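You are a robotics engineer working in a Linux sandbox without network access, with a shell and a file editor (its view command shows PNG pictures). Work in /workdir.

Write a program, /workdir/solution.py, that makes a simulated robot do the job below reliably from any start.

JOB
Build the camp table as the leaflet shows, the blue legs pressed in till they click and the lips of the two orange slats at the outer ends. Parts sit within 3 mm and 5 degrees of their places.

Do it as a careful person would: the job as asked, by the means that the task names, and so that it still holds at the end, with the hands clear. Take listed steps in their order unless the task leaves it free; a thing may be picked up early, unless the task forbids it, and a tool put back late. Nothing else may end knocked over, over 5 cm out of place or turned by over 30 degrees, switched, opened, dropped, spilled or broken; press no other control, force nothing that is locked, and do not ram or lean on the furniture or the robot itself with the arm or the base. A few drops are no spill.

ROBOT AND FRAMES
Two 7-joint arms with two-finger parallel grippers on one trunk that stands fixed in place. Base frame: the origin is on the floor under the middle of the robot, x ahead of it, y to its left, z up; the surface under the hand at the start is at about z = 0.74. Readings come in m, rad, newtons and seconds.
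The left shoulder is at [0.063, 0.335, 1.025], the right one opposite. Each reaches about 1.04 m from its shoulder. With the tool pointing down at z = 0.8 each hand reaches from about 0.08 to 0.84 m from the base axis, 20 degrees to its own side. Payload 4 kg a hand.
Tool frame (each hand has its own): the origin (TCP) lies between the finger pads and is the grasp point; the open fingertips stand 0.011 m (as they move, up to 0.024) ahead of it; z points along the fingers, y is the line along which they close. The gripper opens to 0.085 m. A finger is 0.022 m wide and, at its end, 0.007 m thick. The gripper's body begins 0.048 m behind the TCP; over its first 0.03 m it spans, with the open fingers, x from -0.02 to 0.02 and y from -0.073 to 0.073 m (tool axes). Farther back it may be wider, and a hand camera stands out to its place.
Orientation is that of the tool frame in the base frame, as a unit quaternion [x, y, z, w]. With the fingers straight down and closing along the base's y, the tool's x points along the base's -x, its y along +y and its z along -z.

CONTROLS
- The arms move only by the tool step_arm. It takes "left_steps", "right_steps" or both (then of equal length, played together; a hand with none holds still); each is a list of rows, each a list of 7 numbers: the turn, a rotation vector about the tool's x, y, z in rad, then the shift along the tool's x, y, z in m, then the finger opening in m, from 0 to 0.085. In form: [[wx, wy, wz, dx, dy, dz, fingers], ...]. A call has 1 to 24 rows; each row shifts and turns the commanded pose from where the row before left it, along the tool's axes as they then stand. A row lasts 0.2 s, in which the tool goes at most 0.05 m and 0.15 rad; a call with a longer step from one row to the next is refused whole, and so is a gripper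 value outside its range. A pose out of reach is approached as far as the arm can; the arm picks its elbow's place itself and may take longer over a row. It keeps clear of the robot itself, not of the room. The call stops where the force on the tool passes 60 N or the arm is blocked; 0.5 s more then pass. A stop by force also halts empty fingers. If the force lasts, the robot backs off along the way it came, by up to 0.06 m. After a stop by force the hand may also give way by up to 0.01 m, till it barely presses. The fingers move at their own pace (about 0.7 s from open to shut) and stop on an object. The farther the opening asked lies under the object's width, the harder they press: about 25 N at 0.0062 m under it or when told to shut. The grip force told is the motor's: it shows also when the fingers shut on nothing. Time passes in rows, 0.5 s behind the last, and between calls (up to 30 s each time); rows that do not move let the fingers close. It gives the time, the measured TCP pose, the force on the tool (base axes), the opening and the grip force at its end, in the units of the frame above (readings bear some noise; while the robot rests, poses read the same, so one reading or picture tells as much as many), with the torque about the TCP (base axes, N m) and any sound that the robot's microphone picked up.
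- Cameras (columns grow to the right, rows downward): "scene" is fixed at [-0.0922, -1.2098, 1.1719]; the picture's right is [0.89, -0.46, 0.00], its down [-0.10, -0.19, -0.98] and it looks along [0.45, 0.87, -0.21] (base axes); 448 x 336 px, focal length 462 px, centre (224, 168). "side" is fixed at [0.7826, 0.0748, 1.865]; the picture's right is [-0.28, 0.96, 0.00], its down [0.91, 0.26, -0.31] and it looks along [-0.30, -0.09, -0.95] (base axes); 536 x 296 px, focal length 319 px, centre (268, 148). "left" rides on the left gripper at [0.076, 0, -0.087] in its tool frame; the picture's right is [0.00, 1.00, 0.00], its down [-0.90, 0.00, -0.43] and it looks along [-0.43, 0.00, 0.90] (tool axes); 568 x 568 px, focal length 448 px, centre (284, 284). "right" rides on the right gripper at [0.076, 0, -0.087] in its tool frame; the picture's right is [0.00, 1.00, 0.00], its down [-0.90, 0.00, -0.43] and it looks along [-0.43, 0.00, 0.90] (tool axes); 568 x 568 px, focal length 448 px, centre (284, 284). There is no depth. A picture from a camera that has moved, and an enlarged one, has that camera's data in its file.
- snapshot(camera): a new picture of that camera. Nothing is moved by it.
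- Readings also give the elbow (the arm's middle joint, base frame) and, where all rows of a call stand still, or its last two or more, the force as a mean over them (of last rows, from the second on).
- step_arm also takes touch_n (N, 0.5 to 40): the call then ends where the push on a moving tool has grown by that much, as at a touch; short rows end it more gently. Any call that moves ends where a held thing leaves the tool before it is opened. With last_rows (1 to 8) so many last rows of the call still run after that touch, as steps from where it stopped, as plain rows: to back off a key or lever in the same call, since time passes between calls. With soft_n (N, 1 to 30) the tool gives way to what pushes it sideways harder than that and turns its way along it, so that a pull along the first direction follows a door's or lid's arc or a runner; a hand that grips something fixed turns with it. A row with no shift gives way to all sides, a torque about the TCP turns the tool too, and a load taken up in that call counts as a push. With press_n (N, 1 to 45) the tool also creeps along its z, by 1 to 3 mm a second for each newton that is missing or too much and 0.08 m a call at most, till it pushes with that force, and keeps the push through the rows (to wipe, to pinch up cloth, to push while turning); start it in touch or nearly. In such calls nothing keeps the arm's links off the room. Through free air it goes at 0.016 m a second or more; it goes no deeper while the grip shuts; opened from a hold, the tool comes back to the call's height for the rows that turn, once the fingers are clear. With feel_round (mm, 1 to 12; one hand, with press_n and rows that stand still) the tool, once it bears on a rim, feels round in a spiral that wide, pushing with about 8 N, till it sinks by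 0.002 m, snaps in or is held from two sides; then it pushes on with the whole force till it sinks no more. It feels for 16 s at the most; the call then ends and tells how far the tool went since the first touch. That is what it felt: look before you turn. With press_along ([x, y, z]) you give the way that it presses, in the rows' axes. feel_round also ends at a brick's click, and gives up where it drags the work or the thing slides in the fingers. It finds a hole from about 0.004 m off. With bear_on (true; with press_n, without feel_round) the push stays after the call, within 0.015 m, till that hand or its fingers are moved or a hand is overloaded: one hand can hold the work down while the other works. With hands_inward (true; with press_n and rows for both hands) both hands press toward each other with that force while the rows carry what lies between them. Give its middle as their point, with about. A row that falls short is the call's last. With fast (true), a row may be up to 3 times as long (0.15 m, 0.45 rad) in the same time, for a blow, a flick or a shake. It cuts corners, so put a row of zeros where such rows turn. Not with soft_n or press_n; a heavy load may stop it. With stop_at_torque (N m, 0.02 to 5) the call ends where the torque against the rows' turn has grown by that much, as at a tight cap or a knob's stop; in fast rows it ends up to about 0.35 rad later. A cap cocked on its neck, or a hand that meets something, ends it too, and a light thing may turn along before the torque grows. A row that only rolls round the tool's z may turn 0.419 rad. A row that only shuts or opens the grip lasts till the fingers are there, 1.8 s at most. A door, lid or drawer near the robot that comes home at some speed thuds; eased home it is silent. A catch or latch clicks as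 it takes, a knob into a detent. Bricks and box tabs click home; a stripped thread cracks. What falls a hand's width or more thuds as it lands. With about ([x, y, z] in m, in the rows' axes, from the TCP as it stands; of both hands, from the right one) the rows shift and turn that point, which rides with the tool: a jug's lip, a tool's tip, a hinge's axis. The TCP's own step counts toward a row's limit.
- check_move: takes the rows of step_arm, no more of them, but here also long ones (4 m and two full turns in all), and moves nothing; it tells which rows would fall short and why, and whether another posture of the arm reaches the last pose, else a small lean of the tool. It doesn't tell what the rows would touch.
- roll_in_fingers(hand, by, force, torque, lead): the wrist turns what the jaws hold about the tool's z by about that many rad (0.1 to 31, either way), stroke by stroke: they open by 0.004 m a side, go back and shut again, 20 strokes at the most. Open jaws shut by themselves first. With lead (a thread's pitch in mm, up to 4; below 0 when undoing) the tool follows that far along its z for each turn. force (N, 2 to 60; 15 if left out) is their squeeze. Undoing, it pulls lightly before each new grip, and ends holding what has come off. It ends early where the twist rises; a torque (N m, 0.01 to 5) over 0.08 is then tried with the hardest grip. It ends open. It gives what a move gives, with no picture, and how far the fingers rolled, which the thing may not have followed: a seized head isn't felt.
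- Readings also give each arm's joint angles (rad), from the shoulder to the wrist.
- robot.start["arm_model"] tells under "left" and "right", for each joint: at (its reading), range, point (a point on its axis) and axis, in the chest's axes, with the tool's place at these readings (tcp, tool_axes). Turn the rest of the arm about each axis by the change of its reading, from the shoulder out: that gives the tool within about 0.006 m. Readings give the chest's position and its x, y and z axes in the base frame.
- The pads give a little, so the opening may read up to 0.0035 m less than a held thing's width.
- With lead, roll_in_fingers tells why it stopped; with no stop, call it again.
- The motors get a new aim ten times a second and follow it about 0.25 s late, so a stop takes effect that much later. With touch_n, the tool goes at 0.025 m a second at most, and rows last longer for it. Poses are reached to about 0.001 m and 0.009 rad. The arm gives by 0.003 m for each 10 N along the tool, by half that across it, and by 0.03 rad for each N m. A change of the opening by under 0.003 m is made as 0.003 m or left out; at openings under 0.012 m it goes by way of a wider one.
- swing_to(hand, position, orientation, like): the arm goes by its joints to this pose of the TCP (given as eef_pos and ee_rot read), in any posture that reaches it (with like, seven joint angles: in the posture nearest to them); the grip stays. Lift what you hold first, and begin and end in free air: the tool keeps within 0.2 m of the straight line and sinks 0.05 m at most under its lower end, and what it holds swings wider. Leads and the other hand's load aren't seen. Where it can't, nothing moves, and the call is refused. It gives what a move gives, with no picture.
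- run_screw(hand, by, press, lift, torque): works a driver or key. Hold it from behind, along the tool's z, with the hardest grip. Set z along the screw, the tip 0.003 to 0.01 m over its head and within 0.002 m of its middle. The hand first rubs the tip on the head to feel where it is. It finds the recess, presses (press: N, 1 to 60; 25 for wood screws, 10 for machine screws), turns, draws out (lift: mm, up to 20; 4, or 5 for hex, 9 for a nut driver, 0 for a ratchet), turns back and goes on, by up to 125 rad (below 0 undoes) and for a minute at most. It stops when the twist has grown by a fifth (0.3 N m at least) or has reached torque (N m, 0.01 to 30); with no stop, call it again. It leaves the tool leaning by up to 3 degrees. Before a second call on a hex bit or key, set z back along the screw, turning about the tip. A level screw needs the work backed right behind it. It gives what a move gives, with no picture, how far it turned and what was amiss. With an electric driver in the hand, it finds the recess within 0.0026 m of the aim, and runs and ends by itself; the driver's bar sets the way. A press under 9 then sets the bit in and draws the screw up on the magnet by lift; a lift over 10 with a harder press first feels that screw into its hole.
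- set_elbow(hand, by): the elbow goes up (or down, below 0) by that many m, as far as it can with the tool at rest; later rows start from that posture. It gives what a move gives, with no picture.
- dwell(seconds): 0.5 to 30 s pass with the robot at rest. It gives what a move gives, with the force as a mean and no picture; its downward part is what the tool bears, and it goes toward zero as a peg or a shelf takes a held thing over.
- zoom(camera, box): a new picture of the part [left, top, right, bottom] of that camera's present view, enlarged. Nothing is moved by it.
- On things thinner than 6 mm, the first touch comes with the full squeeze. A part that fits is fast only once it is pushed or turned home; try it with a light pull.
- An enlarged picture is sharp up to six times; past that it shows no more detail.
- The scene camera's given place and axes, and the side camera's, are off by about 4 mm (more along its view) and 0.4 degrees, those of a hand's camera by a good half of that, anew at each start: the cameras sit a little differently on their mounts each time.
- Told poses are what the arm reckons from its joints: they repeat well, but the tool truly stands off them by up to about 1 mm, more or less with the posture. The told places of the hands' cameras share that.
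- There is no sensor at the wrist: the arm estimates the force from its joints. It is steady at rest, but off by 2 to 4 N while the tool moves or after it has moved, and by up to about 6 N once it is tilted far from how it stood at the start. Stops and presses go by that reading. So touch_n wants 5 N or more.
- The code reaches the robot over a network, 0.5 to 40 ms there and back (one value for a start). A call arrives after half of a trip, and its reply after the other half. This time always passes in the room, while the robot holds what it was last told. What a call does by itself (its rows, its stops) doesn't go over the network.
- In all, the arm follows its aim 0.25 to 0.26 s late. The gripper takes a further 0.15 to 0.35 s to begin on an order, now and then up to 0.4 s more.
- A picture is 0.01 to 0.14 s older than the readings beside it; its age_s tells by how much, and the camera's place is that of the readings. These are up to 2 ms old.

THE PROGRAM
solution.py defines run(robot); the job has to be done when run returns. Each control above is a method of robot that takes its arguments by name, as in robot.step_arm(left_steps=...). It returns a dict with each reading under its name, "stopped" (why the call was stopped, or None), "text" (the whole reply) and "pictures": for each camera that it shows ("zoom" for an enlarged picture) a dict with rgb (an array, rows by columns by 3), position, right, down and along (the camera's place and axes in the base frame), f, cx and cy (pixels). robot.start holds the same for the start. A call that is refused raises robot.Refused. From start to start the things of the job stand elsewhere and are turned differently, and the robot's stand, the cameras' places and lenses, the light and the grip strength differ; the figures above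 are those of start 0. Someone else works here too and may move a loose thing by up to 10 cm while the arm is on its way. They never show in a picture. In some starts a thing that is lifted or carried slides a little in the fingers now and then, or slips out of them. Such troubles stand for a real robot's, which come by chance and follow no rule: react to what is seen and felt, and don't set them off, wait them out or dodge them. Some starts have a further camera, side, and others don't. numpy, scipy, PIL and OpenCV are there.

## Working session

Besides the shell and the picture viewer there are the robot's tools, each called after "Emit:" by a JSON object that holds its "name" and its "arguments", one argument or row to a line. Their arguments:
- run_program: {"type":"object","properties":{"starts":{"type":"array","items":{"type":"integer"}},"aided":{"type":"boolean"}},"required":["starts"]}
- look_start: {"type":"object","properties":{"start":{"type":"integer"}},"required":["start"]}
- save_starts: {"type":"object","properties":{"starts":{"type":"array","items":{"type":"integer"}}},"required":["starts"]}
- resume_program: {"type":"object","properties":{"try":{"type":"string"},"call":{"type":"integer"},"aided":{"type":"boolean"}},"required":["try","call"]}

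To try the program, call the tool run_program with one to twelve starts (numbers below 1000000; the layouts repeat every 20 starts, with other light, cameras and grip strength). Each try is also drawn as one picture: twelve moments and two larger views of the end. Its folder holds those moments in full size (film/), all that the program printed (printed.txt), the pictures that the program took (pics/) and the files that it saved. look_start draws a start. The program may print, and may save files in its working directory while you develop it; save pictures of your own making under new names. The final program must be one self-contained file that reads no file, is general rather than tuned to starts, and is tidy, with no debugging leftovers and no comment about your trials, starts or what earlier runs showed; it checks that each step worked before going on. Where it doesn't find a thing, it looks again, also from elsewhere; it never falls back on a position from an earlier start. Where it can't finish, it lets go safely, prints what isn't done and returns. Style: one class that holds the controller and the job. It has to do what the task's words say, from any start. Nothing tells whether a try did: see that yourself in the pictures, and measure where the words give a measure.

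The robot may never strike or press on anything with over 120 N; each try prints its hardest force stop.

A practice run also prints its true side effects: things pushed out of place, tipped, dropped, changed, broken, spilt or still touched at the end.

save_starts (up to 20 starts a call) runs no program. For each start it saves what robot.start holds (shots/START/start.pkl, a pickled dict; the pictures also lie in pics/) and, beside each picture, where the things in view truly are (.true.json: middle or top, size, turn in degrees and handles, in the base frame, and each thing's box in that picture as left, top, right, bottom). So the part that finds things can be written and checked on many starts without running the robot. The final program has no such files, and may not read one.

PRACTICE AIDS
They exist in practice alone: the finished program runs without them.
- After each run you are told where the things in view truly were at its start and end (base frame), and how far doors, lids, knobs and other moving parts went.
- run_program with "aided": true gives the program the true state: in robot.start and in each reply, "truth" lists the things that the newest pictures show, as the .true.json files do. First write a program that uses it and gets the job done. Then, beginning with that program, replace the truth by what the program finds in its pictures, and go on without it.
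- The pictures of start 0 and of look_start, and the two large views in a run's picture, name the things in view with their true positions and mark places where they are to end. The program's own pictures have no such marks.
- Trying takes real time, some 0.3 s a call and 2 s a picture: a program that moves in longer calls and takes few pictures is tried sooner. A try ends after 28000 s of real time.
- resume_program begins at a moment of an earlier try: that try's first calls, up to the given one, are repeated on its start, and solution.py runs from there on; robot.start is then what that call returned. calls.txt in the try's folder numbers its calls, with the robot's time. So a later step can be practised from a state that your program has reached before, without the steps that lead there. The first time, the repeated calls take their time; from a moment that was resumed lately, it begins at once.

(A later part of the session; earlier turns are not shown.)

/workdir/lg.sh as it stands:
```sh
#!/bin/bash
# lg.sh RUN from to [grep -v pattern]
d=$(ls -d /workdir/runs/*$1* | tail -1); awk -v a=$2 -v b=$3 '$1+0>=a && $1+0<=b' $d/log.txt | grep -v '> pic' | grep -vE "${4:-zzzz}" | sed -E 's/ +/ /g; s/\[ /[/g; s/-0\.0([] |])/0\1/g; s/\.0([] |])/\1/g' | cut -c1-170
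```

Emit:
{"name": "run_program", "arguments": {
  "starts": [61,62,64,66,67,68]
}}

```text
start 61: the program ran to its end; ended at 724 s after 567 calls; force stops 0; side effects: none; picture: runs/016_start61/film.png
truly, at the start (base frame, m): table spine middle [0.542, -0.038, 0.767], turned -47.0 degrees; black table skid middle [0.768, 0.396, 0.767], turned 87.0 degrees; pegged table rail middle [0.699, 0.006, 0.77], turned -90.0 degrees; black table skid middle [0.804, -0.368, 0.762], turned -100.0 degrees; pegged table rail middle [0.749, 0.006, 0.77], turned -90.0 degrees; bamboo slat middle [0.566, 0.412, 0.769], turned -90.0 degrees; bamboo slat middle [0.566, 0.344, 0.769], turned -90.0 degrees; bamboo slat middle [0.566, 0.276, 0.769], turned -90.0 degrees; bamboo slat middle [0.563, -0.174, 0.769], turned -90.0 degrees; bamboo slat middle [0.562, -0.242, 0.769], turned -90.0 degrees; orange edge slat middle [0.565, 0.208, 0.773], turned -90.0 degrees; orange edge slat middle [0.562, -0.31, 0.773], turned -90.0 degrees; blue table leg middle [0.477, -0.383, 0.813], turned -90.0 degrees; blue table leg middle [0.532, -0.383, 0.813], turned -90.0 degrees; blue table leg middle [0.587, -0.383, 0.813], turned -90.0 degrees; blue table leg middle [0.642, -0.384, 0.813], turned -90.0 degrees
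truly, at the end (base frame, m): table spine middle [0.538, 0.016, 0.767], turned -90.0 degrees; black table skid middle [0.539, 0.121, 0.767], turned 89.0 degrees; pegged table rail middle [0.468, 0.016, 0.854], turned 89.0 degrees; black table skid middle [0.537, -0.089, 0.767], turned -91.0 degrees; pegged table rail middle [0.608, 0.015, 0.854], turned -91.0 degrees; bamboo slat middle [0.538, -0.069, 0.863], turned -90.0 degrees; bamboo slat middle [0.539, -0.026, 0.863], turned -91.0 degrees; bamboo slat middle [0.539, 0.058, 0.863], turned -90.0 degrees; bamboo slat middle [0.538, 0.016, 0.863], turned -90.0 degrees; bamboo slat middle [0.539, 0.1, 0.863], turned -90.0 degrees; orange edge slat middle [0.54, 0.142, 0.868], turned 90.0 degrees; orange edge slat middle [0.536, -0.11, 0.868], turned -90.0 degrees; blue table leg middle [0.467, -0.088, 0.808], turned -61.0 degrees; blue table leg middle [0.607, -0.09, 0.808], turned -61.0 degrees; blue table leg middle [0.469, 0.122, 0.808], turned -30.0 degrees; blue table leg middle [0.609, 0.12, 0.808], turned -60.0 degrees
setback: the bamboo left the right hand
the table is built

start 62: the program ran to its end; ended at 543 s after 323 calls; force stops 0; side effects: table leg on the floor; picture: runs/016_start62/film.png
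truly, at the start (base frame, m): table spine middle [0.429, -0.078, 0.767], turned 176.0 degrees; black table skid middle [0.683, 0.315, 0.752], turned 3.0 degrees; pegged table rail middle [0.586, 0.014, 0.77], turned -90.0 degrees; black table skid middle [0.694, -0.32, 0.752], turned -179.0 degrees; pegged table rail middle [0.636, 0.014, 0.77], turned -90.0 degrees; bamboo slat middle [0.449, 0.418, 0.769], turned -90.0 degrees; bamboo slat middle [0.449, 0.35, 0.769], turned -90.0 degrees; bamboo slat middle [0.45, 0.282, 0.769], turned -90.0 degrees; bamboo slat middle [0.452, -0.168, 0.769], turned -90.0 degrees; bamboo slat middle [0.453, -0.236, 0.769], turned -90.0 degrees; orange edge slat middle [0.45, 0.214, 0.773], turned -90.0 degrees; orange edge slat middle [0.453, -0.304, 0.773], turned -90.0 degrees; blue table leg middle [0.369, -0.378, 0.813], turned -90.0 degrees; blue table leg middle [0.424, -0.377, 0.813], turned -90.0 degrees; blue table leg middle [0.479, -0.377, 0.813], turned -90.0 degrees; blue table leg middle [0.534, -0.377, 0.813], turned -90.0 degrees
truly, at the end (base frame, m): table spine middle [0.469, -0.001, 0.767], turned -97.0 degrees; black table skid middle [0.481, 0.124, 0.767], turned 85.0 degrees; pegged table rail middle [0.586, 0.014, 0.77], turned -90.0 degrees; black table skid middle [0.456, -0.11, 0.767], turned -100.0 degrees; pegged table rail middle [0.636, 0.014, 0.77], turned -90.0 degrees; bamboo slat middle [0.449, 0.418, 0.769], turned -90.0 degrees; bamboo slat middle [0.449, 0.35, 0.769], turned -90.0 degrees; bamboo slat middle [0.45, 0.282, 0.769], turned -90.0 degrees; bamboo slat middle [0.452, -0.168, 0.769], turned -90.0 degrees; bamboo slat middle [0.453, -0.236, 0.769], turned -90.0 degrees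; orange edge slat middle [0.45, 0.214, 0.773], turned -90.0 degrees; orange edge slat middle [0.453, -0.304, 0.773], turned -90.0 degrees; blue table leg middle [0.635, -0.177, 0.762], turned -91.0 degrees; blue table leg middle [0.083, -0.682, 0.007], turned -50.0 degrees; blue table leg middle [0.412, 0.131, 0.808], turned -35.0 degrees; blue table leg middle [0.551, 0.118, 0.808], turned -35.0 degrees
setback: the leg does not sit in its place
setback: the leg does not sit in its place
setback: the frame is no longer where it was
setback: the leg left the right hand
setback: the right hand did not get through
not done: bamboo, leg, orange, rail

start 64: the program ran to its end; ended at 243 s after 150 calls; force stops 0; side effects: none; picture: runs/016_start64/film.png
truly, at the start (base frame, m): table spine middle [0.487, -0.141, 0.767], turned -160.0 degrees; black table skid middle [0.722, 0.339, 0.767], turned -102.0 degrees; pegged table rail middle [0.66, -0.072, 0.77], turned -90.0 degrees; black table skid middle [0.753, -0.461, 0.763], turned -54.0 degrees; pegged table rail middle [0.71, -0.072, 0.77], turned -90.0 degrees; bamboo slat middle [0.527, 0.334, 0.769], turned -90.0 degrees; bamboo slat middle [0.526, 0.266, 0.769], turned -90.0 degrees; bamboo slat middle [0.526, 0.198, 0.769], turned -90.0 degrees; bamboo slat middle [0.525, -0.252, 0.769], turned -90.0 degrees; bamboo slat middle [0.525, -0.32, 0.769], turned -90.0 degrees; orange edge slat middle [0.526, 0.13, 0.773], turned -90.0 degrees; orange edge slat middle [0.524, -0.388, 0.773], turned -90.0 degrees; blue table leg middle [0.439, -0.461, 0.813], turned -90.0 degrees; blue table leg middle [0.494, -0.461, 0.813], turned -90.0 degrees; blue table leg middle [0.549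, -0.461, 0.813], turned -90.0 degrees; blue table leg middle [0.604, -0.462, 0.813], turned -90.0 degrees
truly, at the end (base frame, m): table spine middle [0.499, -0.059, 0.767], turned -90.0 degrees; black table skid middle [0.499, -0.164, 0.767], turned -90.0 degrees; pegged table rail middle [0.66, -0.072, 0.77], turned -90.0 degrees; black table skid middle [0.498, 0.046, 0.767], turned -90.0 degrees; pegged table rail middle [0.71, -0.072, 0.77], turned -90.0 degrees; bamboo slat middle [0.527, 0.334, 0.769], turned -90.0 degrees; bamboo slat middle [0.526, 0.266, 0.769], turned -90.0 degrees; bamboo slat middle [0.526, 0.198, 0.769], turned -90.0 degrees; bamboo slat middle [0.525, -0.252, 0.769], turned -90.0 degrees; bamboo slat middle [0.525, -0.32, 0.769], turned -90.0 degrees; orange edge slat middle [0.526, 0.13, 0.773], turned -90.0 degrees; orange edge slat middle [0.524, -0.388, 0.773], turned -90.0 degrees; blue table leg middle [0.439, -0.461, 0.813], turned -90.0 degrees; blue table leg middle [0.494, -0.461, 0.813], turned -90.0 degrees; blue table leg middle [0.549, -0.461, 0.813], turned -90.0 degrees; blue table leg middle [0.604, -0.462, 0.813], turned -90.0 degrees
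setback: the skid does not sit in its place
setback: the right hand did not get through
setback: the right hand did not get through
setback: the right hand did not get through
setback: the right hand did not get through
not done: bamboo, leg, orange, rail, skid

start 66: the program ran to its end; ended at 525 s after 274 calls; force stops 0; side effects: none; picture: runs/016_start66/film.png
truly, at the start (base frame, m): table spine middle [0.528, 0.067, 0.767], turned 32.0 degrees; black table skid middle [0.821, 0.424, 0.76], turned 68.0 degrees; pegged table rail middle [0.693, 0.102, 0.77], turned -89.0 degrees; black table skid middle [0.787, -0.209, 0.763], turned 32.0 degrees; pegged table rail middle [0.743, 0.103, 0.77], turned -89.0 degrees; bamboo slat middle [0.549, 0.504, 0.769], turned -89.0 degrees; bamboo slat middle [0.55, 0.436, 0.769], turned -89.0 degrees; bamboo slat middle [0.552, 0.368, 0.769], turned -89.0 degrees; bamboo slat middle [0.562, -0.082, 0.769], turned -89.0 degrees; bamboo slat middle [0.563, -0.15, 0.769], turned -89.0 degrees; orange edge slat middle [0.553, 0.3, 0.773], turned -89.0 degrees; orange edge slat middle [0.565, -0.218, 0.773], turned -89.0 degrees; blue table leg middle [0.481, -0.293, 0.813], turned -89.0 degrees; blue table leg middle [0.536, -0.292, 0.813], turned -89.0 degrees; blue table leg middle [0.591, -0.291, 0.813], turned -89.0 degrees; blue table leg middle [0.646, -0.289, 0.813], turned -89.0 degrees
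truly, at the end (base frame, m): table spine middle [0.588, 0.363, 0.789], turned 3.0 degrees; black table skid middle [0.693, 0.368, 0.778], turned -177.0 degrees; pegged table rail middle [0.693, 0.102, 0.77], turned -89.0 degrees; black table skid middle [0.533, 0.001, 0.767], turned 91.0 degrees; pegged table rail middle [0.743, 0.103, 0.77], turned -89.0 degrees; bamboo slat middle [0.549, 0.504, 0.769], turned -89.0 degrees; bamboo slat middle [0.55, 0.436, 0.769], turned -89.0 degrees; bamboo slat middle [0.552, 0.368, 0.77], turned -89.0 degrees; bamboo slat middle [0.562, -0.082, 0.769], turned -89.0 degrees; bamboo slat middle [0.563, -0.15, 0.769], turned -89.0 degrees; orange edge slat middle [0.553, 0.3, 0.773], turned -89.0 degrees; orange edge slat middle [0.565, -0.218, 0.773], turned -89.0 degrees; blue table leg middle [0.729, 0.335, 0.762], turned -40.0 degrees; blue table leg middle [0.536, -0.292, 0.813], turned -89.0 degrees; blue table leg middle [0.591, -0.291, 0.813], turned -89.0 degrees; blue table leg middle [0.646, -0.289, 0.813], turned -89.0 degrees
setback: the frame is no longer where it was
setback: the frame is no longer where it was
setback: the skid met something on its way down
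setback: the frame is no longer where it was
setback: the skid met something on its way down
not done: bamboo, leg, orange, rail, skid

start 67: the program ran to its end; ended at 496 s after 249 calls; force stops 0; side effects: none; picture: runs/016_start67/film.png
truly, at the start (base frame, m): table spine middle [0.354, -0.017, 0.767], turned 142.0 degrees; black table skid middle [0.606, 0.424, 0.767], turned 162.0 degrees; pegged table rail middle [0.543, 0.019, 0.77], turned -92.0 degrees; black table skid middle [0.646, -0.264, 0.762], turned 84.0 degrees; pegged table rail middle [0.593, 0.018, 0.77], turned -92.0 degrees; bamboo slat middle [0.42, 0.428, 0.769], turned -92.0 degrees; bamboo slat middle [0.418, 0.36, 0.769], turned -92.0 degrees; bamboo slat middle [0.416, 0.292, 0.769], turned -92.0 degrees; bamboo slat middle [0.403, -0.158, 0.769], turned -92.0 degrees; bamboo slat middle [0.401, -0.226, 0.769], turned -92.0 degrees; orange edge slat middle [0.414, 0.224, 0.773], turned -92.0 degrees; orange edge slat middle [0.399, -0.294, 0.773], turned -92.0 degrees; blue table leg middle [0.312, -0.364, 0.813], turned -92.0 degrees; blue table leg middle [0.367, -0.366, 0.813], turned -92.0 degrees; blue table leg middle [0.422, -0.367, 0.813], turned -92.0 degrees; blue table leg middle [0.477, -0.369, 0.813], turned -92.0 degrees
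truly, at the end (base frame, m): table spine middle [0.41, 0.031, 0.767], turned 87.0 degrees; black table skid middle [0.555, 0.281, 0.767], turned 178.0 degrees; pegged table rail middle [0.543, 0.019, 0.77], turned -92.0 degrees; black table skid middle [0.414, 0.136, 0.767], turned 89.0 degrees; pegged table rail middle [0.593, 0.018, 0.77], turned -92.0 degrees; bamboo slat middle [0.42, 0.428, 0.769], turned -92.0 degrees; bamboo slat middle [0.418, 0.36, 0.769], turned -92.0 degrees; bamboo slat middle [0.416, 0.292, 0.769], turned -92.0 degrees; bamboo slat middle [0.403, -0.158, 0.769], turned -92.0 degrees; bamboo slat middle [0.401, -0.226, 0.769], turned -92.0 degrees; orange edge slat middle [0.414, 0.224, 0.773], turned -92.0 degrees; orange edge slat middle [0.399, -0.294, 0.773], turned -92.0 degrees; blue table leg middle [0.312, -0.364, 0.813], turned -92.0 degrees; blue table leg middle [0.367, -0.366, 0.813], turned -92.0 degrees; blue table leg middle [0.422, -0.367, 0.813], turned -92.0 degrees; blue table leg middle [0.477, -0.369, 0.813], turned -92.0 degrees
setback: the spine left the left hand
setback: the skid does not sit in its place
setback: the skid is no longer where it was
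setback: the left hand did not get through
setback: the left hand did not get through
not done: bamboo, leg, orange, rail, skid

start 68: the program did not end by itself; ended at 37 s after 23 calls; force stops 0; side effects: none; picture: runs/016_start68/film.png
truly, at the start (base frame, m): table spine middle [0.359, -0.017, 0.767], turned -92.0 degrees; black table skid middle [0.541, 0.327, 0.767], turned -28.0 degrees; pegged table rail middle [0.504, -0.057, 0.77], turned -90.0 degrees; black table skid middle [0.608, -0.412, 0.763], turned -95.0 degrees; pegged table rail middle [0.54, -0.045, 0.77], turned 89.0 degrees; bamboo slat middle [0.366, 0.347, 0.769], turned -90.0 degrees; bamboo slat middle [0.366, 0.279, 0.769], turned -90.0 degrees; bamboo slat middle [0.367, 0.211, 0.769], turned -90.0 degrees; bamboo slat middle [0.37, -0.239, 0.769], turned -90.0 degrees; bamboo slat middle [0.37, -0.307, 0.769], turned -90.0 degrees; orange edge slat middle [0.367, 0.143, 0.773], turned -90.0 degrees; orange edge slat middle [0.371, -0.375, 0.773], turned -90.0 degrees; blue table leg middle [0.286, -0.448, 0.813], turned -90.0 degrees; blue table leg middle [0.341, -0.448, 0.813], turned -90.0 degrees; blue table leg middle [0.396, -0.448, 0.813], turned -90.0 degrees; blue table leg middle [0.451, -0.447, 0.813], turned -90.0 degrees
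truly, at the end (base frame, m): table spine middle [0.359, -0.017, 0.767], turned -92.0 degrees; black table skid middle [0.541, 0.327, 0.767], turned -28.0 degrees; pegged table rail middle [0.504, -0.057, 0.77], turned -90.0 degrees; black table skid middle [0.608, -0.412, 0.763], turned -95.0 degrees; pegged table rail middle [0.54, -0.045, 0.77], turned 89.0 degrees; bamboo slat middle [0.366, 0.347, 0.769], turned -90.0 degrees; bamboo slat middle [0.366, 0.279, 0.769], turned -90.0 degrees; bamboo slat middle [0.367, 0.211, 0.769], turned -90.0 degrees; bamboo slat middle [0.37, -0.239, 0.769], turned -90.0 degrees; bamboo slat middle [0.37, -0.307, 0.769], turned -90.0 degrees; orange edge slat middle [0.367, 0.143, 0.773], turned -90.0 degrees; orange edge slat middle [0.371, -0.375, 0.773], turned -90.0 degrees; blue table leg middle [0.286, -0.448, 0.813], turned -90.0 degrees; blue table leg middle [0.341, -0.448, 0.813], turned -90.0 degrees; blue table leg middle [0.396, -0.448, 0.813], turned -90.0 degrees; blue table leg middle [0.451, -0.447, 0.813], turned -90.0 degrees
```

```bash
cd /workdir; ls runs/016_start68; cat runs/016_start68/printed.txt; tail -5 runs/016_start68/log.txt; tail -3 runs/016_start68/calls.txt; for r in 61 62 64 66 67; do tail -1 runs/016_start$r/log.txt; done; free -m
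```

```text
calls.txt
film
film.png
log.txt
pics
printed.txt
solution.py
  23   fit skid v10 [542.0 326.7 762.6|-90.2 0.8 61.7] d [ 0.8 -2.5 -3.9] 1.3 n1819 s0.37 
  23   fit skid v10 [607.1 -412.7 762.7|-1.5 8.2 -4.8] d [ 2.8 -0.9 -0.6] 2.1 n2625 s0.55 
  23   fit skid v10 [607.2 -414.1 765.0|98.2 7.3 -4.7] d [ 2.9 -2.3  4.6] 8.1 n2538 s0.35 
  23   fit skid v10 [607.0 -412.7 762.2|178.7 8.0 -4.8] d [ 2.8 -0.9  0.3] 2.1 n2436 s0.52 
  23   fit skid v10 [607.1 -413.3 761.4|-92.5 7.4 -4.9] d [ 2.8 -1.5  1. ] 2.9 n2653 s0.36 
21 35.2 s snapshot
22 37.2 s step_arm
23 37.2 s snapshot
 567  END t=661
 323  END t=568
 150  END t=292
 274  END t=559
 249  END t=527
               total        used        free      shared  buff/cache   available
Mem:            3984         342        3519          13         344        3642
Swap:              0           0           0
```

```bash
cd /workdir && ./lg.sh 016_start64 20 150 | head -150
```

```text
 20 > l 7 [639.8 239.5 1100.7|179.7 -25.1 0] F [0.2 -2.1 1.7] w 85.3 q7 -0.51 
 22 > l 7 [510.1 459.4 1100.1|179.8 -25.1 0.1] F [-0.5 -0.2 -1.7] w 85.3 q7 0.30 
 23 fit orange v10 [526.5 265.1 768.4|0.5 0 -0.1] d [-0.5 0.1 -0.6] 0.5 n1187 s0.63 
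 23 fit orange v10 [526.5 265.1 768.4|-0.7 0 179.9] d [-0.5 0.1 -0.6] 0.7 n1521 s0.62 
 23 fit orange v10 [526.5 265.2 768.5|-179.2 0.1 -0.1] d [-0.5 0.2 -5.6] 14.8 n1220 s0.78 
 23 fit orange v10 [526.4 265.7 769.4|174.4 -0.3 179.9] d [-0.6 0.7 -4.8] 8.4 n1146 s0.74 
 23 fit orange v10 [526.2 196.6 769|-178.5 0 179.9] d [-0.8 0.6 -5.1] 15.5 n1369 s0.74 
 23 fit orange v10 [523.3 -389.1 769|-0.1 -0.1 -0.1] d [-0.7 -0.1 -0. ] 0.1 n1742 s0.51 
 23 fit orange v10 [523.3 -388.9 769.5|0.7 -0.1 179.9] d [-0.7 0.1 0.5] 0.7 n1784 s0.70 
 23 fit orange v10 [523.3 -389 769.7|178.8 0 -0.1] d [-0.7 0. -4.4] 12.8 n1491 s0.69 
 23 fit orange v10 [523.3 -388.4 769.4|176.1 0.1 179.9] d [-0.7 0.6 -4.7] 10.1 n1473 s0.63 
 23 fit orange v10 [526.3 333.6 769.5|0.6 0.1 -0.1] d [-0.7 -0.4 0.5] 0.7 n1037 s0.46 
 23 fit orange v10 [526.3 333.2 769.4|-0.5 -0.1 180] d [-0.7 -0.8 0.4] 0.6 n1065 s0.55 
 23 fit orange v10 [526.4 334.4 769.7|-171.1 0 -0.1] d [-0.6 0.4 -4.5] 22.9 n889 s0.76 
 23 fit orange v10 [526.4 334.2 769.5|172.7 0 179.9] d [-0.6 0.2 -4.7] 6.7 n811 s0.66 
 23 fit orange v10 [526.1 129.4 770|-1.1 0.1 -0.1] d [-0.9 -0.6 1. ] 1.1 n1472 s0.47 
 23 fit orange v10 [526 128.9 768.6|0 0.1 179.9] d [-1. -1.2 -0.4] 0.1 n1490 s0.62 
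 23 fit orange v10 [526.1 127.9 771.2|168.9 0 -0.1] d [-0.9 -2.1 -2.9] 2.9 n1208 s0.68 
 23 fit orange v10 [526.1 127.9 771.5|-169.4 0 179.9] d [-0.9 -2.1 -2.6] 24.6 n1208 s0.73 
 23 fit orange v10 [523.9 -359.8 766.2|-0.4 -0.2 -0.1] d [-0.1 -0.8 -2.8] 0.5 n1761 s0.25 BAD
 23 fit orange v10 [523.5 -358.9 770.1|0.1 -0.1 179.8] d [-0.5 0.1 1.1] 0.2 n1805 s0.20 BAD
 23 fit orange v10 [523.5 -359.8 774.3|166.9 -0.3 -0.1] d [-0.4 -0.8 0.1] 0.9 n1524 s0.25 BAD
 23 fit orange v10 [523.6 -359.9 776.6|167.7 0 179.9] d [-0.3 -0.9 2.5] 1.7 n1496 s0.34 
 23 fit bamboo v10 [523.5 -321 769.3|-0.2 0 -0.1] d [-0.5 -1. 0.3] 0.2 n1187 s0.71 
 23 fit bamboo v10 [526.4 265.2 768.6|0.4 0.1 -0.1] d [-0.5 0.2 -0.4] 0.4 n899 s0.80 
 23 fit bamboo v10 [526.2 196.8 768.8|-0.1 0 -0.1] d [-0.8 0.8 -0.2] 0.2 n1067 s0.78 
 23 fit bamboo v10 [526.3 333.4 769.2|0.2 0.1 -0.1] d [-0.7 -0.6 0.2] 0.3 n714 s0.70 
 23 fit bamboo v10 [523.9 -253.1 770.9|-0.1 0 -0.2] d [-0.1 0.9 1.9] 0.2 n1442 s0.68 
 23 fit bamboo v10 [748.3 226.8 767.3|0.3 0.1 -90.3] d [2.3 -2.2 -1.7] 0.5 n563 s0.29 BAD
 23 fit bamboo v10 [919.5 356.2 754.5|0 0 -89.6] d [-0.4 7.2 0.5] 0.4 n333 s0.09 BAD
 23 fit bamboo v10 [846.7 431.9 754.3|0 0 0.4] d [-1.3 4.9 0.3] 0.4 n384 s0.09 BAD
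 23 fit leg v10 [603.7 -462.2 765.5|-0.4 -0.4 0] d [1.7 -1.2 0.5] 0.6 n893 s0.45 
 23 fit leg v10 [437.7 -462 766|-0.3 0.4 0] d [-2.3 -4. 1. ] 0.5 n696 s0.47 
 23 fit leg v10 [547.4 -461.1 765.4|0.5 0.5 0] d [2.4 -0.1 0.4] 0.7 n798 s0.49 
 23 fit leg v10 [493 -462.3 765.4|-0.2 0.1 0] d [-1. -1.3 0.4] 0.2 n701 s0.51 
 23 fit rail v10 [710.2 -72.4 763.6|0.3 -0.2 -90.5] d [0.2 -1.4 -0.4] 0.6 n1711 s0.58 
 23 fit rail v10 [710.4 -72.3 764.1|90.1 -0.2 -90.4] d [0.4 -1.4 0.1] 0.5 n1674 s0.29 BAD
 23 fit rail v10 [710.1 -72.6 768.6|-179.9 0.8 -90.2] d [0.1 -1.6 -7.4] 0.8 n635 s0.55 
 23 fit rail v10 [710.8 -71.8 763.7|-89.6 0.2 -90.4] d [0.8 -0.9 -0.3] 0.6 n1328 s0.39 
 23 fit rail v10 [660 -72.2 763.9|0.7 0.1 -90.5] d [1.1 -1.2 -0.1] 0.9 n3279 s0.55 
 23 fit rail v10 [660.3 -72.3 765.3|90.1 -0.2 -90.4] d [1.3 -1.3 1.3] 0.4 n3032 s0.25 BAD
 23 fit rail v10 [660.6 -72.7 779.5|179.9 0.8 -90.4] d [1.6 -1.7 3.5] 0.9 n1158 s0.37 
 23 fit rail v10 [660.4 -72.1 764.1|-89.8 0.1 -90.5] d [1.4 -1.1 0.1] 0.5 n2954 s0.27 BAD
 23 fit rail v10 [515.4 -136 761.9|0.4 -0.1 20.7] d [0.4 -5. -2.1] 0.6 n2731 s0.11 BAD
 23 fit rail v10 [513.2 -128.1 763.2|90 -0.1 20.4] d [-1.8 2.9 -0.8] 0.6 n2245 s0.15 BAD
 23 fit rail v10 [510.2 -133.3 769.4|179.9 -0.1 20.4] d [-4.8 -2.3 -6.6] 0.6 n824 s0.25 BAD
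 23 fit rail v10 [509.2 -133.8 769.1|-90.1 0 20.5] d [-5.8 -2.8 5.1] 0.5 n2073 s0.15 BAD
 23 fit rail v10 [460.2 -151.7 768.9|-0.2 0.2 20.4] d [-0.8 0.2 4.9] 0.6 n2361 s0.13 BAD
 23 fit rail v10 [455.3 -153.4 768.8|90.1 -0.1 20.6] d [-5.7 -1.4 4.8] 0.5 n2126 s0.17 BAD
 23 fit rail v10 [455.2 -153.8 769.4|179.9 0.1 20.5] d [-5.7 -1.8 -6.6] 0.5 n793 s0.28 BAD
 23 fit rail v10 [455.3 -153.9 768.9|-90.1 -0.4 20.4] d [-5.7 -1.9 4.9] 0.7 n1860 s0.16 BAD
 23 fit rail v10 [492.6 -144.9 761.7|0.5 0.2 20.3] d [1.6 -4.9 -2.3] 0.8 n2618 s0.10 BAD
 23 fit rail v10 [488.8 -137.1 763.4|90.1 0.1 20.5] d [-2.2 2.9 -0.6] 0.5 n2185 s0.15 BAD
 23 fit rail v10 [489.4 -141.1 769.4|179.9 0 20.5] d [-1.5 -1.1 -6.6] 0.6 n797 s0.27 BAD
 23 fit rail v10 [492.7 -144.3 760.4|-89.9 -0.1 19.8] d [1.7 -4.3 -3.6] 1.2 n2095 s0.13 BAD
 23 fit spine v10 [487.3 -142.1 769.2|-1.3 0 20.4] d [2.3 0.9 2.6] 1.4 n2851 s0.54 
 23 fit spine v10 [487.3 -142.1 769.2|88.9 0 20.4] d [2.3 0.9 -7.4] 1.2 n2794 s0.44 
 23 fit spine v10 [684.2 344.2 765.3|0.1 -0.3 -9.7] d [-1.8 -4.8 -1.3] 2.3 n1445 s0.20 BAD
 23 fit spine v10 [688 346.9 776.1|90.4 0 -10.6] d [2. -2.1 -0.5] 1.4 n1470 s0.20 BAD
 23 fit spine v10 [732.7 336.9 766.6|-0.2 -0.2 -11.7] d [-1.3 -0.1 -0. ] 0.4 n1346 s0.21 BAD
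 23 fit spine v10 [729.6 339.8 777.4|89.8 0 -11.8] d [-4.4 2.8 0.8] 0.3 n1333 s0.19 BAD
 23 fit spine v10 [724.2 -486.3 768.2|0 -0.2 40.6] d [-0.7 -1.3 1.6] 1.6 n1880 s0.16 BAD
 23 fit spine v10 [723 -479 773.3|89.7 0.1 37.7] d [-2. 6. -3.3] 1.4 n1848 s0.15 BAD
 23 fit skid v10 [721.9 339.1 766.7|-0.5 0.2 -12] d [-0.1 -0.9 -0.3] 0.5 n1324 s0.61 
 23 fit skid v10 [721.7 339.9 767.1|89.3 0.7 -11.6] d [-0.2 -0.1 0.9] 0.9 n1298 s0.34 
 23 fit skid v10 [722 339 766|179.7 0 -12] d [0. -1. -1.] 0.3 n1225 s0.57 
 23 fit skid v10 [721.9 340 764.7|-90.2 0.9 -14.2] d [-0.1 -0. -1.5] 2.2 n1237 s0.31 
 23 fit skid v10 [751.9 -462.1 763.2|4.2 8.3 37.2] d [-0.1 -1.1 -1.4] 4.9 n1754 s0.46 
 23 fit skid v10 [752.4 -462.3 766|92.9 6.3 37.6] d [0.4 -1.3 2.4] 4.3 n1654 s0.33 
 23 fit skid v10 [751.7 -462 763.3|-176.1 7.4 37.1] d [-0.3 -1. -0.2] 5.6 n1687 s0.44 
 23 fit skid v10 [751.7 -461.7 765|-89.9 7.6 37.3] d [-0.3 -0.7 1.3] 2.3 n1770 s0.34 
 23 fit skid v10 [805 -420.9 755.7|0.5 0.2 38.9] d [-1. -1.9 3.7] 0.5 n1621 s0.19 BAD
 23 fit skid v10 [805 -422.3 758.3|90 0.4 40.2] d [-1. -3.3 6.7] 1.3 n1503 s0.22 BAD
 23 fit skid v10 [804.4 -420.9 755.7|-179.7 0.2 38.8] d [-1.6 -1.9 3.7] 0.4 n1532 s0.20 BAD
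 23 fit skid v10 [804.2 -421.9 758.6|-90 0.4 38] d [-1.8 -2.9 7. ] 1.1 n1545 s0.23 BAD
 24 > l 6 [360.3 519.6 1020.3|179.9 -0.1 17.2] F [-0.5 -1.1 -1. ] w 85.3 q7 0.10 
 25 > r 11 [500.4 -119.7 1099.7|-179.8 -24.8 -0.1] F [2. -1.5 -1.6] w 85.3 q7 -0.79 
 27 > r 9 [740.9 -361 1099.9|-179.8 -24.8 0.1] F [0.4 -0.3 -1.1] w 85.3 q7 -0.11 
 29 > r 8 [439.7 -320.2 1098.7|180 -25.2 0] F [3.4 -2.5 -1.5] w 85.3 q7 0.10 
 31 > r 8 [500.9 -599.9 1100.3|-179.9 -25 0] F [0.6 -1.4 1. ] w 85.3 q7 0.78 
 33 > r 6 [361.3 -520.8 1019|-180 -0.1 -17.2] F [1.8 0.2 0.3] w 85.3 q7 0.25 
 34 > l 11 [500.8 120.2 1098.7|179.9 -24.6 0.4] F [1.5 0.7 -1.4] w 85.3 q7 -0.97 
 36 > l 7 [740.5 119.7 1100.9|179.8 -24.8 0.2] F [-1.2 -1.6 -1.4] w 85.3 q7 -0.62 
 38 > l 8 [720.1 399.9 1100.1|179.8 -25 0.1] F [0.3 0.8 -1.5] w 85.3 q7 -0.25 
 40 > l 10 [360.4 479.5 1099.7|180 -25.2 0.1] F [0.5 -0.3 -1.3] w 85.3 q7 -0.00 
 41 fit leg v18 [493.1 -462.4 765.9|-0.4 0 0] d [-0.8 -1.4 0.9] 0.4 n1194 s0.49 
 41 orange[523.3 -388.9 769.5|0.7 -0.1 179.9] 
 41 orange[526 128.9 768.6|0 0.1 179.9] 
 41 bamboo[523.9 -253.1 770.9|-0.1 0 -0.2] 
 41 bamboo[526.2 196.8 768.8|-0.1 0 -0.1] 
 41 bamboo[523.5 -321 769.3|-0.2 0 -0.1] 
 41 bamboo[526.4 265.2 768.6|0.4 0.1 -0.1] 
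 41 bamboo[526.3 333.4 769.2|0.2 0.1 -0.1] 
 41 leg[603.7 -462.2 765.5|-0.4 -0.4 0] 
 41 leg[547.4 -461.1 765.4|0.5 0.5 0] 
 41 leg[437.7 -462 766|-0.3 0.4 0] 
 41 rail[660 -72.2 763.9|0.7 0.1 -90.5] 
 41 rail[710.2 -72.4 763.6|0.3 -0.2 -90.5] 
 41 spine[487.3 -142.1 769.2|-1.3 0 20.4] 
 41 skid[721.9 339.1 766.7|-0.5 0.2 -12] 
 41 skid[751.9 -462.1 763.2|4.2 8.3 37.2] 
 41 leg[493.1 -462.4 765.9|-0.4 0 0] 
 41 mat [566.2 -71.8 755.2|0 0 -0.2] ['[800.2 -71.1 740|0 0 -8.9]']
 41 fill (spine,0) t=191 clock=90
 42 > l 6 [360.3 520.5 1020.1|180 0 17.1] F [-0.6 0.4 1.2] w 85.3 q7 -0.20 
 42 take right spine[487.3 -142.1 769.2|-1.3 0 20.4] way[0 0 13.6|180 0 0]64 
 43 > r 11 [486.9 -140.9 892.6|178.8 -0.1 20.2] F [2.3 -0.4 -0.9] w 64.4 q7 -0.32 
 44 fit spine v1 [486.4 -142 767.1|-1.3 0.2 20.4] d [-0.9 0.1 -2.1] 0.2 n429 s0.66 
 45 > r 2 [487.1 -141.4 820.3|178.8 0.2 20.3] F [1.1 1.3 -1.3] w 64.4 q7 -0.37 
 46 fit spine v1 [486.3 -142.1 766.8|-1.2 0.1 20.4] d [-0.1 -0. -0.3] 0.2 n398 s0.66 
 46 fit spine v2 [486.3 -142 766.8|-1.1 0.1 20.4] d [0. 0. 0.] 0.1 n828 s0.66 
 47 > r 1 [486 -141.2 811.3|178.8 0.3 20.3] F [2.1 -0.2 -0.2] w 64.4 q7 -0.38 
 48 > r 4 [486.7 -142.1 779.8|178.8 0.2 20.3] F [1.7 -0.9 -1.2] w 64.4 q7 -0.39 
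 49 > r 1 [486.6 -141.9 779.7|178.8 0.2 20.3] F [1.6 -1.1 -1.4] w 44.1 q7 -0.39 
 49 take = True
 50 > r 3 [487.1 -142.1 810.3|178.8 0.2 20.3] F [1.9 1.3 -1.6] w 44.1 q7 -0.37 
 50 set_down right [498 -61.5 767.2|0 0 89.8] 
 51 > r 10 [498 -62.2 810.2|180 0.2 89.8] F [2.2 -1.2 -1. ] w 44.1 q7 0.53 
 52 fit spine v1 [496.6 -63.8 796.8|0.8 -1.3 89.6] d [-0. -1.3 0.1] 1.5 n302 s0.59 
 53 > r 1 [498.6 -61.2 800.6|179.3 1.2 90.2] F [1.1 -1.8 -0.1] w 44.1 q7 0.51 
 54 > r 3 [498.2 -60 780.2|179.3 1.1 90.2] F [1.9 -1.4 -1.5] w 44.1 q7 0.49 
 54 let_go right 
 55 > r 1 [498.2 -60 780.2|179.6 1.5 90.2] F [1.4 0. 0. ] w 53.9 q7 0.50 
 56 > r 2 [497.5 -59.9 819.8|179.5 1.5 90.2] F [1.5 -0.8 -2.1] w 53.9 q7 0.52 
 56 confirm right spine[498.4 -61.5 766.7|-0.1 -0.3 90.1] (spine,0) 
 57 > r 1 [497.6 -59 849.7|179.5 1.5 90.2] F [1. -0.6 0. ] w 60 q7 0.55 
 59 > r 3 [496.1 -56.3 930.2|179.5 1.5 90.2] F [1.1 0. -2.6] w 60 q7 0.61 
 60 fit spine v2 [496.9 -61.9 765.4|1.8 0.7 90.1] d [-1.4 -0.3 -1.3] 2.2 n1022 s0.59 
 60 fill (skid,1) t=205 clock=118
 61 > r 15 [359.9 -520.8 1019.7|-179.7 0.1 -17] F [1.6 -0.9 -1. ] w 60 q7 0.24 
 61 take left skid[721.9 339.1 766.7|-0.5 0.2 -12] way[-32 0 16.1|180 0 0]38 
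 62 > l 10 [691.4 345.4 892.6|179.5 0.1 -11.8] F [-0.2 -1.1 -0.7] w 38.3 q7 -0.16 
 63 fit skid v1 [722 339.8 767.8|-0.4 0.6 -12.3] d [0.1 0.7 1.1] 0.5 n384 s0.45 
 64 > l 2 [691.7 346.4 824.1|179.8 0.6 -12.4] F [0.4 -0.3 0.1] w 38.3 q7 -0.19 
 65 fit skid v1 [721 339.3 767.6|-0.5 0.4 -12.2] d [-1. -0.5 -0.1] 0.3 n337 s0.42 
 65 fit skid v2 [721.2 339.7 767.6|-0.5 0.3 -12.2] d [0.2 0.4 -0.1] 0.1 n723 s0.38 
 65 fit skid v2 [721.5 339.1 766.4|-2.5 1.8 -12.1] d [0.2 -0.6 -1.2] 2.6 n874 s0.38 
 65 fit skid v2 [721.1 336.7 765.4|92.2 1 -11.8] d [-0.2 -3. -2.2] 2.9 n780 s0.28 BAD
 65 fit skid v2 [721.5 340.2 764.9|-175.8 2.5 -12] d [0.2 0.5 -2.7] 5.2 n860 s0.39 
 65 fit skid v2 [722 337.3 771.9|-94.3 1.2 -11.9] d [0.8 -2.5 4.3] 3.9 n891 s0.20 BAD
 66 > l 1 [692.3 347.2 854.5|179.8 0.4 -12.3] F [0. 0.3 -3.6] w 38.3 q7 -0.17 
 66 take = False
 67 > l 11 [360.3 519.9 1020.2|-180 0.2 16.9] F [-0.5 -0.6 -0.8] w 38.3 q7 -0.19 
 67 take right skid[751.9 -462.1 763.2|4.2 8.3 37.2] way[-36.2 0 17|180 -15 0]38 
 68 > r 10 [721.4 -497 893.7|-175.7 -6.4 36] F [1. 0.5 1.1] w 38 q7 0.83 
 69 fit skid v1 [751.9 -461.6 764.9|5.4 7.2 37.4] d [0.1 0.5 1.6] 1.7 n419 s0.69 
 70 > r 2 [725.1 -489.8 825.4|-174.7 -7.6 35.8] F [1.2 0.7 -0.2] w 38 q7 0.81 
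 71 fit skid v1 [752 -461.6 765.2|5.5 6.9 37.3] d [0. -0. 0.4] 0.3 n358 s0.68 
 71 fit skid v2 [752 -461.6 765.4|5.5 6.8 37.3] d [0.1 0. 0.1] 0.1 n790 s0.68 
 71 fit skid v2 [752 -461.6 765.5|5.5 6.8 37.3] d [0. 0. 0.1] 0 n788 s0.68 
```

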